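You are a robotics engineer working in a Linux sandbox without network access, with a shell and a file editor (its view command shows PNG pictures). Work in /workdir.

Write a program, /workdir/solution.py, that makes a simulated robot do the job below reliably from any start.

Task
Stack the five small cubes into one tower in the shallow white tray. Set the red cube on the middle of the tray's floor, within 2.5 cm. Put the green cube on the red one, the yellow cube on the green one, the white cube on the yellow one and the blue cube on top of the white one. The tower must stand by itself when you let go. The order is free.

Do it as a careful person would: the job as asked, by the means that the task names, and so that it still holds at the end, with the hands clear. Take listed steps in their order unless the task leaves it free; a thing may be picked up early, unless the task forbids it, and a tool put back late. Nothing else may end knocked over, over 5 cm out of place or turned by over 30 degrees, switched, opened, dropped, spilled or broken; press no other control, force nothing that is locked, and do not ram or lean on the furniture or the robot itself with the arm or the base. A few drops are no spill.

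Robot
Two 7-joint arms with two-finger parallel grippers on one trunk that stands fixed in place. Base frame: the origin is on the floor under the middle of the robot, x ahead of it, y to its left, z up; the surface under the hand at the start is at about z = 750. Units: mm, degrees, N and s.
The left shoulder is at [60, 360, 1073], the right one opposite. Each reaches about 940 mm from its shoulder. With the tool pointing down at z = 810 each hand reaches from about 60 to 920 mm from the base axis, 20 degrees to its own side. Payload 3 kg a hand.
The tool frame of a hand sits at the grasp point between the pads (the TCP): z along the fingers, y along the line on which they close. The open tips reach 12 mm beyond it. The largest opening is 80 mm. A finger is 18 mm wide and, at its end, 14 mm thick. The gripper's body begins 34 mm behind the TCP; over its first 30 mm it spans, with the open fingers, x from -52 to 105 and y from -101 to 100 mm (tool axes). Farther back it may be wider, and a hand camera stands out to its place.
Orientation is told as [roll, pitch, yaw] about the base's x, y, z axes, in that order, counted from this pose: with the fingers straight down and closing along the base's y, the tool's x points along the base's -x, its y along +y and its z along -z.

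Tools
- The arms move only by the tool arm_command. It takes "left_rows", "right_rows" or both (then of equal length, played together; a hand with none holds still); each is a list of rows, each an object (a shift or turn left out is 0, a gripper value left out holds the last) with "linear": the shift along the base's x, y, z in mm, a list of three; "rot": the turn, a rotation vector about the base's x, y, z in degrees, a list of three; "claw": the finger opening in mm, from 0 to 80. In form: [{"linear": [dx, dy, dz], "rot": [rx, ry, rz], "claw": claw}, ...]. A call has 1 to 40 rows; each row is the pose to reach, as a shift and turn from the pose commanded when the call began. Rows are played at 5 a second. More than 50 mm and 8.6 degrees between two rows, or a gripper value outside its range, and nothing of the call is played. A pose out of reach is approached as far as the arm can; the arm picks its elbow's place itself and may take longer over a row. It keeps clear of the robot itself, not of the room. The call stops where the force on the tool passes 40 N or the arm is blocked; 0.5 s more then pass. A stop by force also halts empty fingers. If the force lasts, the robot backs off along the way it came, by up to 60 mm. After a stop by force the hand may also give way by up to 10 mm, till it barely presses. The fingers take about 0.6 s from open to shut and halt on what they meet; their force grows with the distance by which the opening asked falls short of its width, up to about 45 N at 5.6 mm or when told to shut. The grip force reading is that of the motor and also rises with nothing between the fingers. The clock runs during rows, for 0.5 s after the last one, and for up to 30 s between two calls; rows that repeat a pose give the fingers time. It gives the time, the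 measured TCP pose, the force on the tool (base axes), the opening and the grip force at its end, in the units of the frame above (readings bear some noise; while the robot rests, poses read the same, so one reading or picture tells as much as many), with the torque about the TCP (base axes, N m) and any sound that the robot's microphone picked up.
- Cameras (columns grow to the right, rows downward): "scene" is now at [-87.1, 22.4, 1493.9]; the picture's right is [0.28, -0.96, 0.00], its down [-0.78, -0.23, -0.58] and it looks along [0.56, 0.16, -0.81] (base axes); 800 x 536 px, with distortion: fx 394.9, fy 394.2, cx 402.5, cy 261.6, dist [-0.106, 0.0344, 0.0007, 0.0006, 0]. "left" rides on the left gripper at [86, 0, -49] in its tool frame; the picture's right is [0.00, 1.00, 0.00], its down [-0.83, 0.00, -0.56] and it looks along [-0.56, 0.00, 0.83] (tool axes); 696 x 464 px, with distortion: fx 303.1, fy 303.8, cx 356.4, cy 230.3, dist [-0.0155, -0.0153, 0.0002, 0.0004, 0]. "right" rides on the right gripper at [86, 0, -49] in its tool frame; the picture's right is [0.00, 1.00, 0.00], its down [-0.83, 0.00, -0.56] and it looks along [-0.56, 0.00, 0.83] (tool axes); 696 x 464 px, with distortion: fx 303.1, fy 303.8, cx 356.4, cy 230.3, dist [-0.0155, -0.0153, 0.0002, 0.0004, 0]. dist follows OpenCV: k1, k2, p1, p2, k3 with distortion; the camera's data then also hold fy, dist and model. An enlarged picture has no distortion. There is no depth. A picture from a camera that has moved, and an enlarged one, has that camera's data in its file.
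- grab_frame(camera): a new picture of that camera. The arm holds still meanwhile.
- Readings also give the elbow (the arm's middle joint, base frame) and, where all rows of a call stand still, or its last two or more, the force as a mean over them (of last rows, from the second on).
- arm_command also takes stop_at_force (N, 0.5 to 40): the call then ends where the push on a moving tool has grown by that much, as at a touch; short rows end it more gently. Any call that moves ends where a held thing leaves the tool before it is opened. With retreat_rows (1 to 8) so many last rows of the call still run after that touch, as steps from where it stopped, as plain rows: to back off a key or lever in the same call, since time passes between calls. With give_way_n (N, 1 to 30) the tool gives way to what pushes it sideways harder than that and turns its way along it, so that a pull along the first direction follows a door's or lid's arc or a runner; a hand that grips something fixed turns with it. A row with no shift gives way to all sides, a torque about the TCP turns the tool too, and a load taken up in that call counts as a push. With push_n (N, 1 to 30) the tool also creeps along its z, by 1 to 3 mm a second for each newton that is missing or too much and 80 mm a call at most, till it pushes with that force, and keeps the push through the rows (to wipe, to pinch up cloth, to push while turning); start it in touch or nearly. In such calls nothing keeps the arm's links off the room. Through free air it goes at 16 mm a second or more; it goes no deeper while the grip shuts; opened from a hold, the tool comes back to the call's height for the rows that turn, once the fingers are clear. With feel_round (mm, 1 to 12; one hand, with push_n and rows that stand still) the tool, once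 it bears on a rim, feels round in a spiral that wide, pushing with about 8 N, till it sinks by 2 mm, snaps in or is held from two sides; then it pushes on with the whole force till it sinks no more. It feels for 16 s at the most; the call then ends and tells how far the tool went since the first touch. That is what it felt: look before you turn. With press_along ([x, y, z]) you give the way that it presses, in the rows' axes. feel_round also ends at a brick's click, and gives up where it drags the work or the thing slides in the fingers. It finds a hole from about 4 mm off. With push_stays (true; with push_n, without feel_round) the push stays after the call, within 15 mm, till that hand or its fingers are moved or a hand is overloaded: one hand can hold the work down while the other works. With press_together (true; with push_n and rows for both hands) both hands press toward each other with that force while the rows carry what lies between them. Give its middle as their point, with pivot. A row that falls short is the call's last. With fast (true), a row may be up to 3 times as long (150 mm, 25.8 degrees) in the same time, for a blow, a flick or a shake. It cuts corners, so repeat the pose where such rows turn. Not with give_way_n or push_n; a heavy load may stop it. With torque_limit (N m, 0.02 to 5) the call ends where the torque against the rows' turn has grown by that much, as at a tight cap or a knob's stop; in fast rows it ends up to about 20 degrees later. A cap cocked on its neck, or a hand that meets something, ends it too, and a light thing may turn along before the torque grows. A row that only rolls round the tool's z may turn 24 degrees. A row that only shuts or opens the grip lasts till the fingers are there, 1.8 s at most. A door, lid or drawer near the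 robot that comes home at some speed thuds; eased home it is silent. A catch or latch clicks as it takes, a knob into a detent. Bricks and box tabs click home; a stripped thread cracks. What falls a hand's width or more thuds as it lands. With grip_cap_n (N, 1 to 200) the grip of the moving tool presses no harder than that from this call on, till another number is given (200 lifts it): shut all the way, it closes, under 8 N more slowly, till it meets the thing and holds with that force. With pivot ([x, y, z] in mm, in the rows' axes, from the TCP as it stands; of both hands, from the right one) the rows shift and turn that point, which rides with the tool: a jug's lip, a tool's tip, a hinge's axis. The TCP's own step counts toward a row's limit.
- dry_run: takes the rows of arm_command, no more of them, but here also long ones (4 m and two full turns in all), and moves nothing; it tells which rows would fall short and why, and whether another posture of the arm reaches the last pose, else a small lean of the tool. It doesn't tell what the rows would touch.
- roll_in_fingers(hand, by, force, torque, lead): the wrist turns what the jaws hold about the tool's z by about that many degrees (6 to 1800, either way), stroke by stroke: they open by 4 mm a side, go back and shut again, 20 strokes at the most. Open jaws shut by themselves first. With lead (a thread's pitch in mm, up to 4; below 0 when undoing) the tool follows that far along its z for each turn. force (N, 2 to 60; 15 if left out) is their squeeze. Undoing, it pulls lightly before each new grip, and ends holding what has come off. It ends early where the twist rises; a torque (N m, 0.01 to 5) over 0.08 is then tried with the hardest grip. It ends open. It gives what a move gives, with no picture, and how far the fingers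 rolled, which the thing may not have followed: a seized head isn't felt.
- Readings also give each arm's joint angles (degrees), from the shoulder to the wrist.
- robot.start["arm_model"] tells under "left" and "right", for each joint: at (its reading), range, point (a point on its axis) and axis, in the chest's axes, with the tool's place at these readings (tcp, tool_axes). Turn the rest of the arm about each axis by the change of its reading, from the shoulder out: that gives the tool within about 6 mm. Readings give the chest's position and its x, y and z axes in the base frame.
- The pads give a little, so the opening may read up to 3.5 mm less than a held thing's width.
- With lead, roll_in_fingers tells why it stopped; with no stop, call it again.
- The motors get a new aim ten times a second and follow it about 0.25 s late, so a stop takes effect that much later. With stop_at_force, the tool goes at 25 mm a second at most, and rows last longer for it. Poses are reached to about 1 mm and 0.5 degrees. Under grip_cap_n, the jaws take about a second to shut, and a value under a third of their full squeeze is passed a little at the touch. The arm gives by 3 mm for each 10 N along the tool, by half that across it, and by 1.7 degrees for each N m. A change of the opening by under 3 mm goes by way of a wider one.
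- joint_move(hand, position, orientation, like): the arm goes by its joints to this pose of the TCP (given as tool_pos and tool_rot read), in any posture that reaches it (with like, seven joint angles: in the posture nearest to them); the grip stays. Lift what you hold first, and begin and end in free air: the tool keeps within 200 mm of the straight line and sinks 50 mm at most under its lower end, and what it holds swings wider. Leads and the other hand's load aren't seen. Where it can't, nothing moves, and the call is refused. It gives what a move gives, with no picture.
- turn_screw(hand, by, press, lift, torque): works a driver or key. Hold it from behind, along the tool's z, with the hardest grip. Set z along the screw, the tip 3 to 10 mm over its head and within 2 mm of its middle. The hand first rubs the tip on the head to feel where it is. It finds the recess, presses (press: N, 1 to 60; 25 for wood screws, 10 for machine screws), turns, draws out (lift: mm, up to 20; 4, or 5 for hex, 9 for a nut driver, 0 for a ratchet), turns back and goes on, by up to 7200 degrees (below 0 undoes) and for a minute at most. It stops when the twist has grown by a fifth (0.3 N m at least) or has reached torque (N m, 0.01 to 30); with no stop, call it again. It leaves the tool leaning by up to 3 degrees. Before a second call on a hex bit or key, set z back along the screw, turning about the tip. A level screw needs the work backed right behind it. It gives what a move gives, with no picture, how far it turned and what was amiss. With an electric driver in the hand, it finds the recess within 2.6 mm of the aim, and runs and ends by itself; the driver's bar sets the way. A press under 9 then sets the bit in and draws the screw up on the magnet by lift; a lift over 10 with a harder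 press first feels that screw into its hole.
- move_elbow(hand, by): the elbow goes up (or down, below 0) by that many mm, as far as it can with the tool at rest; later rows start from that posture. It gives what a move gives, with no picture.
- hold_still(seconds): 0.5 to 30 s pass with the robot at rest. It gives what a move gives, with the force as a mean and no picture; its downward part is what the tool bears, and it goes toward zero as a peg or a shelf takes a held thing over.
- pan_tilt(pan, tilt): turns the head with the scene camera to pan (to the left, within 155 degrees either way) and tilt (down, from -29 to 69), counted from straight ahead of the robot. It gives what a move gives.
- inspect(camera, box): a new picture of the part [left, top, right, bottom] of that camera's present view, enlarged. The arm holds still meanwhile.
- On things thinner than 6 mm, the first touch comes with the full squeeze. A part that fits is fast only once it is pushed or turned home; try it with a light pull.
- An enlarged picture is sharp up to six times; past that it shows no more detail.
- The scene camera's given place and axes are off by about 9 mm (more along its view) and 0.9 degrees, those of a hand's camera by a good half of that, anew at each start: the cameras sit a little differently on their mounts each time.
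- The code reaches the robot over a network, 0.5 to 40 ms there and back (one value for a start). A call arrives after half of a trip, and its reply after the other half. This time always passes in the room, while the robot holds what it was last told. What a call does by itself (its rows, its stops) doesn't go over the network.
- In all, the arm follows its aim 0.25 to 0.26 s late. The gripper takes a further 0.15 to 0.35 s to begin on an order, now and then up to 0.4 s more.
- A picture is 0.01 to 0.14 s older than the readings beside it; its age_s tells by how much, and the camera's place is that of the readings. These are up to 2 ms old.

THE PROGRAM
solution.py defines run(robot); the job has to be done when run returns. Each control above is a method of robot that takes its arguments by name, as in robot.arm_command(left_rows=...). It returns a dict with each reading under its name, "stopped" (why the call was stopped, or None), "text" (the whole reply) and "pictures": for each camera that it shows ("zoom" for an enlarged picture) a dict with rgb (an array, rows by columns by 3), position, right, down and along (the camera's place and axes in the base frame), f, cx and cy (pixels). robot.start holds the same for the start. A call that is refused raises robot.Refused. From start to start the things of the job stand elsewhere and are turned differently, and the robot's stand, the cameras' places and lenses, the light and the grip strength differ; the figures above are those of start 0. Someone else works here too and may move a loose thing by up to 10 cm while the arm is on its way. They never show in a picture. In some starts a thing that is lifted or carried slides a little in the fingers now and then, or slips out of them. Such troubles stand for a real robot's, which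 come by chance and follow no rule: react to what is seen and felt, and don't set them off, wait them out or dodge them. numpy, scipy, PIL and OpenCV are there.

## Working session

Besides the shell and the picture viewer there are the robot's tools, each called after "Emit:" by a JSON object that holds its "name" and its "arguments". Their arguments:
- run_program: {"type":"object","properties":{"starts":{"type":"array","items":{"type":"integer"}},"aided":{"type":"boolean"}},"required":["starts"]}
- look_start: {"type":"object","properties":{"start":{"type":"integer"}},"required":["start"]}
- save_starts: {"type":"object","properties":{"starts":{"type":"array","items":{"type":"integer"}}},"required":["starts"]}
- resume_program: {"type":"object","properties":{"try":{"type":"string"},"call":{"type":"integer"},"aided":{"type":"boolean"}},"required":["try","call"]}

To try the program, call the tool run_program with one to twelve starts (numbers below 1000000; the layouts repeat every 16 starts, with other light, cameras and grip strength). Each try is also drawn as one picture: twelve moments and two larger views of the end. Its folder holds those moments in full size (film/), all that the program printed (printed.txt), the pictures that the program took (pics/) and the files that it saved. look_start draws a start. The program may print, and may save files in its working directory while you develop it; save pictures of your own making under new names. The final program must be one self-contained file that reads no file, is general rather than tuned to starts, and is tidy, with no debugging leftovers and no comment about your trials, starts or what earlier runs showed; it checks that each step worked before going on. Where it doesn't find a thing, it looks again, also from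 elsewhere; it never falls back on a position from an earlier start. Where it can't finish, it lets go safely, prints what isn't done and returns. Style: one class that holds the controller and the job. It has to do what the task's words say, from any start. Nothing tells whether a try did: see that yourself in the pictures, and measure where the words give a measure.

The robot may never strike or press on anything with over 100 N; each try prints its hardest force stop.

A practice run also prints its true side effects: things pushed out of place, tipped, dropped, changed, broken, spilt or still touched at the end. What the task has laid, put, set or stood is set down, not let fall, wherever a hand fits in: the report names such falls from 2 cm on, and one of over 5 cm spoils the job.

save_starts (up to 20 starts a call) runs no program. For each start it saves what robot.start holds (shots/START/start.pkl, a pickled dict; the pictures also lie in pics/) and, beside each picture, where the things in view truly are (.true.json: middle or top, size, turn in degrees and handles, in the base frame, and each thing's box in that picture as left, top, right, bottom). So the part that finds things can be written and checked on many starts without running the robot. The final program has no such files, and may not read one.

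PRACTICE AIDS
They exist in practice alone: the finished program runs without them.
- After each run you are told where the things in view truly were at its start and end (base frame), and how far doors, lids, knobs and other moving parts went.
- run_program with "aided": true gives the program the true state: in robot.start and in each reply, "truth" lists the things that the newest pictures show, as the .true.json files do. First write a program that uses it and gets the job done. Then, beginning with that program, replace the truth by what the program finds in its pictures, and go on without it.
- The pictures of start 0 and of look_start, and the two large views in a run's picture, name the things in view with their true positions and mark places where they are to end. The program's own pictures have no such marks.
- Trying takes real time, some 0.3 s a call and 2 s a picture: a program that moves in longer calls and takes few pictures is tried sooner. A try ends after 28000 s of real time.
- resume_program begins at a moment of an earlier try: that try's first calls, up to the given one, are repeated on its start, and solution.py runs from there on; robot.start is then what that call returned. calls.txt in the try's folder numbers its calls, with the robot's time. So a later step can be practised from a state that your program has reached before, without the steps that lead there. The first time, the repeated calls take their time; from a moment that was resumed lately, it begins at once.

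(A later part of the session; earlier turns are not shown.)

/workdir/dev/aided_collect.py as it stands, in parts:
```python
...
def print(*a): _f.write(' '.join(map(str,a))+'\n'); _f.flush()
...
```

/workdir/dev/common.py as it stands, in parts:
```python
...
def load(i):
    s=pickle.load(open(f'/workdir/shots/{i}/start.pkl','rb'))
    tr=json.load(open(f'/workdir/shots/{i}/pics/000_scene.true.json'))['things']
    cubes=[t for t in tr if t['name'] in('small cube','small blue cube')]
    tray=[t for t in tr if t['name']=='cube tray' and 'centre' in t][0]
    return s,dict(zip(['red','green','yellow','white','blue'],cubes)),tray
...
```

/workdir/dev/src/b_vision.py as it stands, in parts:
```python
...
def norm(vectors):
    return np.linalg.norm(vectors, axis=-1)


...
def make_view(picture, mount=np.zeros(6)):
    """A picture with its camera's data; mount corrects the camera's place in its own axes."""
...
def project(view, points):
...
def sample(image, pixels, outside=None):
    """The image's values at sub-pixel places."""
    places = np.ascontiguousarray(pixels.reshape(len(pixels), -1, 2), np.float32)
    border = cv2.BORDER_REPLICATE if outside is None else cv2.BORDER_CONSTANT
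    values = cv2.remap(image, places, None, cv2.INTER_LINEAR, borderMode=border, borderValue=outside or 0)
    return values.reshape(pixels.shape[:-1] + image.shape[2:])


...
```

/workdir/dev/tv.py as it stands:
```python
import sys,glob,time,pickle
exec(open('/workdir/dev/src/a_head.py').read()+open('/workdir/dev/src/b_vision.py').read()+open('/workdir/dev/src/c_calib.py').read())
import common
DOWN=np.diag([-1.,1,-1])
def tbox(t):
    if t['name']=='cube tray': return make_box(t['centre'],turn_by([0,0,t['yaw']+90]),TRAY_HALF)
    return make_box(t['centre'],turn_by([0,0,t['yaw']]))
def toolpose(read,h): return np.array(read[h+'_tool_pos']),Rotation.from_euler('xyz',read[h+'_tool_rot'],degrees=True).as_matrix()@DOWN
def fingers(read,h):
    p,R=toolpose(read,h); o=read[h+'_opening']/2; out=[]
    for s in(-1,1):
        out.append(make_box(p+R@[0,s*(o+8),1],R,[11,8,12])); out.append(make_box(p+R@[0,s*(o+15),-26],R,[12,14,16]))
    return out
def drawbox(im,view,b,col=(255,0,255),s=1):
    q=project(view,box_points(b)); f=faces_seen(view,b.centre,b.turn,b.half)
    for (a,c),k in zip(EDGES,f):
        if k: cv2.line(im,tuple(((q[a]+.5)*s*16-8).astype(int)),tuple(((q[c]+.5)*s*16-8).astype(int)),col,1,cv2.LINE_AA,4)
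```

View /tmp/s.png

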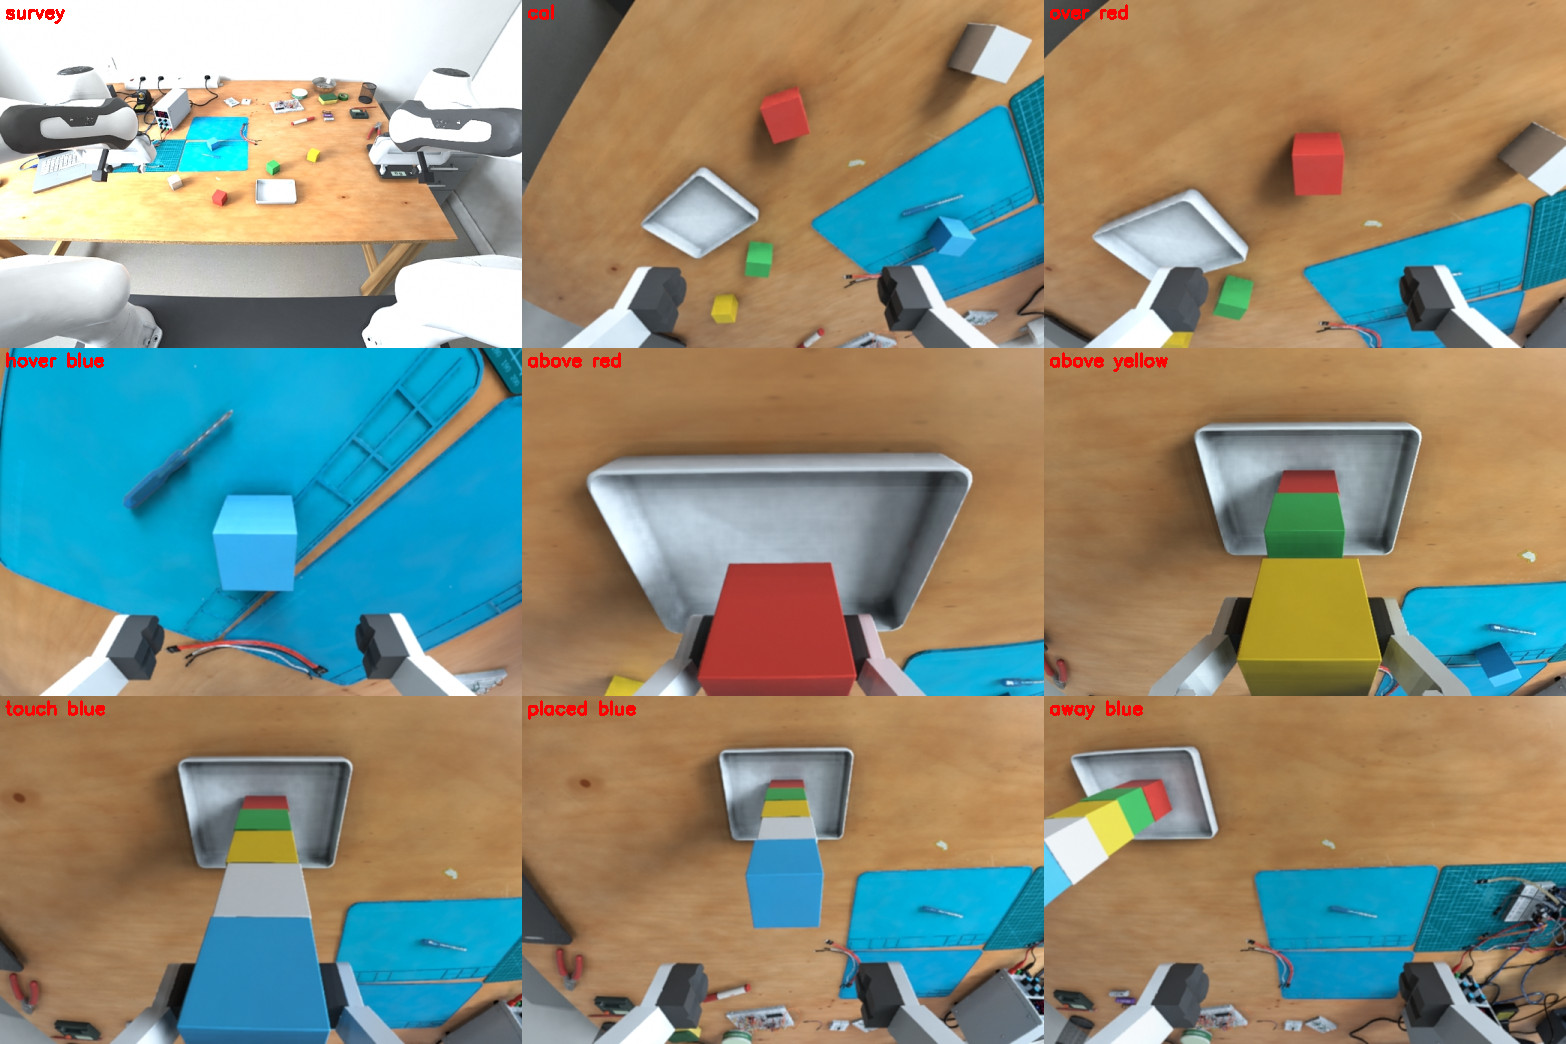

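```bash
cd /workdir/dev && cat > t5.py <<'EOF'
from tv import *
import json
np.set_printoptions(suppress=True,linewidth=170)
for i in range(0,32,5):
    s,cubes,tray=common.load(i)
    print(i,s['chest position'],s['left_tool_pos'],s['right_tool_pos'],s['left_tool_rot'],s['right_tool_rot'])
print(s['arm_model']['left'] if not isinstance(s['arm_model']['left'],dict) else {k:v for k,v in s['arm_model']['left'].items()})
L=pickle.load(open('/workdir/runs/006_start0/log.pkl','rb'))
print(open('/workdir/runs/006_start0/printed.txt').read()[-600:])
for i in range(16):
    s,cubes,tray=common.load(i)
    tr=json.load(open(f'/workdir/shots/{i}/pics/000_scene.true.json'))['things']
    print(i,tray['centre'][:2],[(n[0],c['centre'][:2]) for n,c in cubes.items()])
print([(t['name'],t.get('centre'),t.get('size')) for t in tr])
EOF
python3 t5.py
```

```text
0 [0.2, 0.0, 1072.9] [540.8, 238.7, 1030.9] [659.5, -149.5, 1000.0] [0.0, 0.0, 0.0] [0.0, 0.0, 0.0]
5 [0.0, 0.1, 1073.1] [473.3, 267.1, 979.9] [515.6, -144.7, 1008.4] [0.0, 0.0, 0.0] [0.0, 0.0, 0.0]
10 [0.3, -0.1, 1073.1] [494.0, 210.9, 1044.0] [529.5, -144.5, 996.0] [0.0, 0.0, -0.1] [0.0, 0.0, 0.0]
15 [0.2, 0.1, 1073.1] [627.2, 295.9, 1054.5] [641.7, -202.3, 1019.9] [0.0, 0.0, 0.0] [0.0, 0.0, 0.0]
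20 [-0.1, 0.0, 1073.1] [586.2, 154.4, 974.0] [544.7, -292.0, 1047.3] [0.0, 0.0, 0.0] [0.0, 0.0, 0.0]
25 [0.1, 0.0, 1072.9] [627.0, 270.6, 996.9] [541.6, -181.3, 986.2] [0.0, 0.0, 0.0] [0.0, 0.0, 0.0]
30 [0.1, -0.3, 1073.2] [549.6, 305.7, 977.4] [522.5, -220.9, 1036.7] [0.0, 0.0, 0.0] [0.0, 0.0, 0.0]
{'at': [4.66, -2.09, 1.65, 136.09, 0.09, 46.01, 6.24], 'range': [[-164.0, 164.0], [-99.0, 99.0], [-164.0, 164.0], [6.0, 174.0], [-164.0, 164.0], [-33.0, 179.0], [-209.0, 119.0]], 'point': [[60.0, 360.0, 0.0], [60.0, 360.0, 0.0], [48.5, 360.9, 315.8], [130.5, 351.9, 318.8], [462.0, 315.4, 111.4], [462.0, 315.4, 111.4], [549.5, 305.8, 4.4]], 'axis': [[0.0, 0.0, -1.0], [0.0812, 0.9967, 0.0], [0.0364, -0.003, -0.9993], [0.1099, 0.9939, 0.0011], [-0.7151, 0.0784, 0.6946], [0.1089, 0.9941, 0.0], [0.0001, 0.0, 1.0]], 'slides': [False, False, False, False, False, False, False], 'tcp': [549.5, 305.8, -95.6], 'tool_axes': [[-1.0, 0.0003, 0.0001], [0.0003, 1.0, 0.0], [-0.0001, 0.0, -1.0]]}
white [552.0, -49.0, 894.0] -90.0 0
       blue [551.0, -50.0, 934.0] 1.0 0
up left t 125.4 want [ 549.9  -50.5 1007.7] [549.1, -51.1, 1007.5] [0.1, 0.0, -0.1] F [0.1, -0.4, 0.6] open 61.4 0.2 stop None []
away left t 127.2 want [ 551.   151.  1007.5] [553.1, 152.7, 1006.7] [-0.1, 0.0, -0.2] F [-0.1, 0.2, -0.7] open 79.4 0.1 stop None []
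park left t 129.3 want [ 400.  380. 1030.] [398.3, 378.3, 1030.0] [-0.1, 0.0, 0.3] F [0.1, 0.5, 0.3] open 79.4 0.1 stop None []
park right t 130.0 want [ 400. -380. 1030.] [399.6, -380.5, 1030.3] [-0.1, 0.2, -0.2] F [-0.2, 0.2, 0.7] open 79.9 0.0 stop None []

0 [550.0, -50.0] [('r', [510.0, 158.0]), ('g', [672.0, -43.0]), ('y', [749.0, -222.0]), ('w', [587.0, 345.0]), ('b', [822.0, 226.0])]
1 [600.0, -100.0] [('r', [488.0, 89.0]), ('g', [851.0, -123.0]), ('y', [727.0, -200.0]), ('w', [589.0, 272.0]), ('b', [865.0, 186.0])]
2 [550.0, -100.0] [('r', [495.0, 37.0]), ('g', [729.0, -65.0]), ('y', [813.0, -244.0]), ('w', [545.0, 227.0]), ('b', [830.0, 243.0])]
3 [600.0, -150.0] [('r', [539.0, 79.0]), ('g', [780.0, -150.0]), ('y', [887.0, -284.0]), ('w', [638.0, 161.0]), ('b', [868.0, 92.0])]
4 [600.0, -150.0] [('r', [496.0, 123.0]), ('g', [751.0, -165.0]), ('y', [773.0, -303.0]), ('w', [613.0, 191.0]), ('b', [850.0, 111.0])]
5 [600.0, -50.0] [('r', [565.0, 176.0]), ('g', [780.0, -50.0]), ('y', [770.0, -229.0]), ('w', [609.0, 265.0]), ('b', [867.0, 232.0])]
6 [600.0, -150.0] [('r', [561.0, -19.0]), ('g', [832.0, -159.0]), ('y', [902.0, -294.0]), ('w', [649.0, 60.0]), ('b', [850.0, 111.0])]
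7 [500.0, -100.0] [('r', [484.0, 40.0]), ('g', [786.0, -98.0]), ('y', [641.0, -140.0]), ('w', [557.0, 119.0]), ('b', [769.0, 160.0])]
8 [550.0, -100.0] [('r', [429.0, 126.0]), ('g', [846.0, -185.0]), ('y', [671.0, -290.0]), ('w', [575.0, 146.0]), ('b', [800.0, 161.0])]
9 [450.0, -50.0] [('r', [322.0, 155.0]), ('g', [742.0, -139.0]), ('y', [551.0, -176.0]), ('w', [451.0, 191.0]), ('b', [700.0, 211.0])]
10 [650.0, -100.0] [('r', [609.0, 75.0]), ('g', [902.0, -93.0]), ('y', [842.0, -172.0]), ('w', [705.0, 285.0]), ('b', [927.0, 204.0])]
11 [600.0, -100.0] [('r', [509.0, 100.0]), ('g', [831.0, -129.0]), ('y', [721.0, -231.0]), ('w', [600.0, 154.0]), ('b', [850.0, 161.0])]
12 [600.0, -100.0] [('r', [508.0, 106.0]), ('g', [767.0, -151.0]), ('y', [745.0, -248.0]), ('w', [623.0, 184.0]), ('b', [850.0, 161.0])]
13 [600.0, -100.0] [('r', [503.0, 258.0]), ('g', [780.0, -100.0]), ('y', [703.0, -300.0]), ('w', [625.0, 273.0]), ('b', [850.0, 161.0])]
14 [550.0, -50.0] [('r', [455.0, 103.0]), ('g', [759.0, -7.0]), ('y', [787.0, -203.0]), ('w', [535.0, 167.0]), ('b', [691.0, 169.0])]
15 [500.0, -100.0] [('r', [396.0, 149.0]), ('g', [694.0, -102.0]), ('y', [815.0, -277.0]), ('w', [532.0, 261.0]), ('b', [750.0, 161.0])]
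[('small cube', [396.0, 149.0, 770.0], [40.0, 40.0, 40.0]), ('cube tray', None, [132.0, 92.0]), ('small cube', [694.0, -102.0, 770.0], [40.0, 40.0, 40.0]), ('small cube', [815.0, -277.0, 770.0], [40.0, 40.0, 40.0]), ('small cube', [532.0, 261.0, 770.0], [40.0, 40.0, 40.0]), ('small blue cube', [750.0, 161.0, 772.0], [40.0, 40.0, 40.0]), ('white ribbon connector', [646.0, 383.0, 753.0], [22.0, 8.0, 3.0]), ('cube tray', [500.0, -100.0, 760.0], [150.0, 110.0, 20.0]), ('white jumper ribbon', [648.0, 458.0, 771.0], None), ('purple jumper ribbon', [676.0, 472.0, 774.0], None), ('mini screwdriver', [711.0, 181.0, 756.0], [87.0, 9.0, 8.0]), ('near silicone mat', [718.0, 163.0, 752.0], [296.0, 200.0, 3.0]), ('rainbow jumper ribbon', [746.0, 466.0, 778.0], None), ('purple ribbon connector', [716.0, 443.0, 753.0], [25.0, 8.0, 3.0]), ('navy jumper ribbon', [730.0, 509.0, 792.0], None), ('violet jumper ribbon', [743.0, 494.0, 784.0], None)]
```

```bash
cd /workdir/dev/src && cat > a_head.py <<'EOF'
"""Stack five small cubes into one tower on the middle of a shallow white tray.

The head camera tells roughly where the things are. Each hand's camera, calibrated on the cubes
themselves, then measures them from near by fitting a box's edges to the picture. Cubes are set
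down by touch, and every step is checked by sight, so that the next one is chosen from how the
things really stand.

Units: mm, degrees, N. Places are in the base frame unless a comment says otherwise. A hand's pose
is [x, y, z, yaw, tilt]; a positive tilt leans the fingers away from the camera's side.
"""
import itertools
from types import SimpleNamespace

import cv2
import numpy as np
from scipy.optimize import least_squares
from scipy.spatial.transform import Rotation

# ---------------------------------------------------------------- the things

ORDER = ("red", "green", "yellow", "white", "blue")
THINGS = ("tray",) + ORDER
TABLE_Z = 750.0
CUBE = 40.0
CUBE_HALF = np.full(3, CUBE / 2)
TRAY_HALF = np.array([55.0, 75.0, 7.0])   # the upright part of its wall
TRAY_Z = TABLE_Z + 13
FLOOR_Z = TABLE_Z + 4

# Soft windows (rise from, rise to, fall from, fall to) on hue, saturation and brightness.
WHITE = ((-200, -199, 400, 401), (-2, -1, 0.28, 0.42), (0.15, 0.28, 2, 3))
COLOURS = {
    "red": ((-20, -10, 11, 19), (0.3, 0.45, 2, 3), (0.05, 0.12, 2, 3)),
    "green": ((85, 100, 152, 168), (0.25, 0.4, 2, 3), (0.05, 0.12, 2, 3)),
    "yellow": ((33, 41, 68, 80), (0.45, 0.62, 2, 3), (0.1, 0.2, 2, 3)),
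    "blue": ((189, 197, 218, 235), (0.35, 0.5, 0.84, 1.02), (0.05, 0.12, 2, 3)),
    "white": WHITE,
    "tray": WHITE,
}

# Scores of a box's fit to a picture: worth a closer look, trusted, and needing no further search.
LIKELY, TRUSTED, CERTAIN = 0.5, 0.7, 0.82

# ---------------------------------------------------------------- the robot

SIDES = {"left": 1, "right": -1}
SHOULDERS = {hand: np.array([60.0, 360.0 * side, 1073.0]) for hand, side in SIDES.items()}
FINGERS_DOWN = np.diag([-1.0, 1.0, -1.0])
WRIST_LENGTH, WRIST_OFFSET = 207.0, 88.0
LEAST_STRETCH, MOST_STRETCH = 230.0, 710.0
CAMERA_PLACE, CAMERA_ALONG = np.array([86.0, 0.0, -49.0]), np.array([-0.56, 0.0, 0.83])   # tool frame

# Ways to grasp: the TCP's shift from the cube's middle (toward the shoulder along the pads, the same
# along the closing line, and up), the opening before the grasp, and how unwelcome that way is.
GRASPS = (((0, 0, 4), 72, 0), ((0, 0, 4), 54, 8), ((0, 0, 13), 54, 14),
          ((6, 0, 4), 72, 12), ((8, 8, 4), 80, 32), ((10, 15, 4), 80, 50))
GRASP_TILTS = (0, 10, 20, 26, -15, -30, -40, -48)
RELEASE_OPENING = 56

# Where a hand's camera is calibrated from: [x, y, z, yaw, tilt] counted from a cube.
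CALIBRATION_POSES = ((0, 0, 200, -40, 0), (-30, 0, 130, 0, 10), (0, 0, 160, 0, -20), (0, 0, 200, 40, 0))

MOST_STEPS = 40

UP = np.array([0.0, 0.0, 1.0])
RISE = np.array([0.0, 0.0, 1.0, 0.0, 0.0])
CORNERS = np.array(list(itertools.product((-1.0, 1.0), repeat=3)))
EDGES = np.array([pair for pair in itertools.combinations(range(8), 2)
                  if np.abs(CORNERS[pair[0]] - CORNERS[pair[1]]).sum() == 2])
EDGE_MIDDLES = CORNERS[EDGES].mean(axis=1)


EOF
cat > t_bare.py <<'EOF'
EOF
rm t_bare.py
cd .. && cat > t6.py <<'EOF'
from tv import *
def bare_places(view):
    grid = np.stack(np.meshgrid(np.arange(150, 950, 10.0), np.arange(-550, 550, 10.0), TABLE_Z), -1)[:, :, 0]
    shades = sample(view.hsv, project(view, grid), outside=0)[..., :2]
    usual = np.median(shades[norm(grid[..., :2] - (600, 0)) < 300], axis=0)
    plain = (np.abs(shades - usual) < (9, 0.22)).all(axis=-1).astype(np.float32)
    disc = cv2.getStructuringElement(cv2.MORPH_ELLIPSE, (13, 13)).astype(np.float32)
    return grid[cv2.filter2D(plain, -1, disc / disc.sum(), borderType=cv2.BORDER_CONSTANT) > 0.99]
ims=[]
for d in sorted(glob.glob('/workdir/runs/00[678]*'))[::2]:
    e=pickle.load(open(d+'/log.pkl','rb'))[0]; v=make_view(e['pic']); im=e['pic']['rgb'][...,::-1].copy()
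    B=bare_places(v); print(d,len(B),(norm(B[:,:2]-e['tray']['centre'][:2])>190).sum())
    for p,q in zip(B,project(v,B)): cv2.circle(im,tuple(q.astype(int)),1,(255,0,0) if norm(p[:2]-e['tray']['centre'][:2])>190 else (255,255,255),-1)
    ims.append(im[120:420,140:680])
cv2.imwrite('/tmp/s.png',np.vstack([np.hstack(ims[i:i+3]) for i in range(0,9,3)]))
EOF
python3 t6.py
```

```text
/workdir/runs/006_start0 257 146
/workdir/runs/006_start3 1753 1436
/workdir/runs/007_start1 1700 1399
/workdir/runs/007_start4 1597 1254
/workdir/runs/007_start7 2320 2045
/workdir/runs/008_start108 1702 1431
/workdir/runs/008_start13 1619 1281
/workdir/runs/008_start15 2096 1728
/workdir/runs/008_start3014 1953 1665
```

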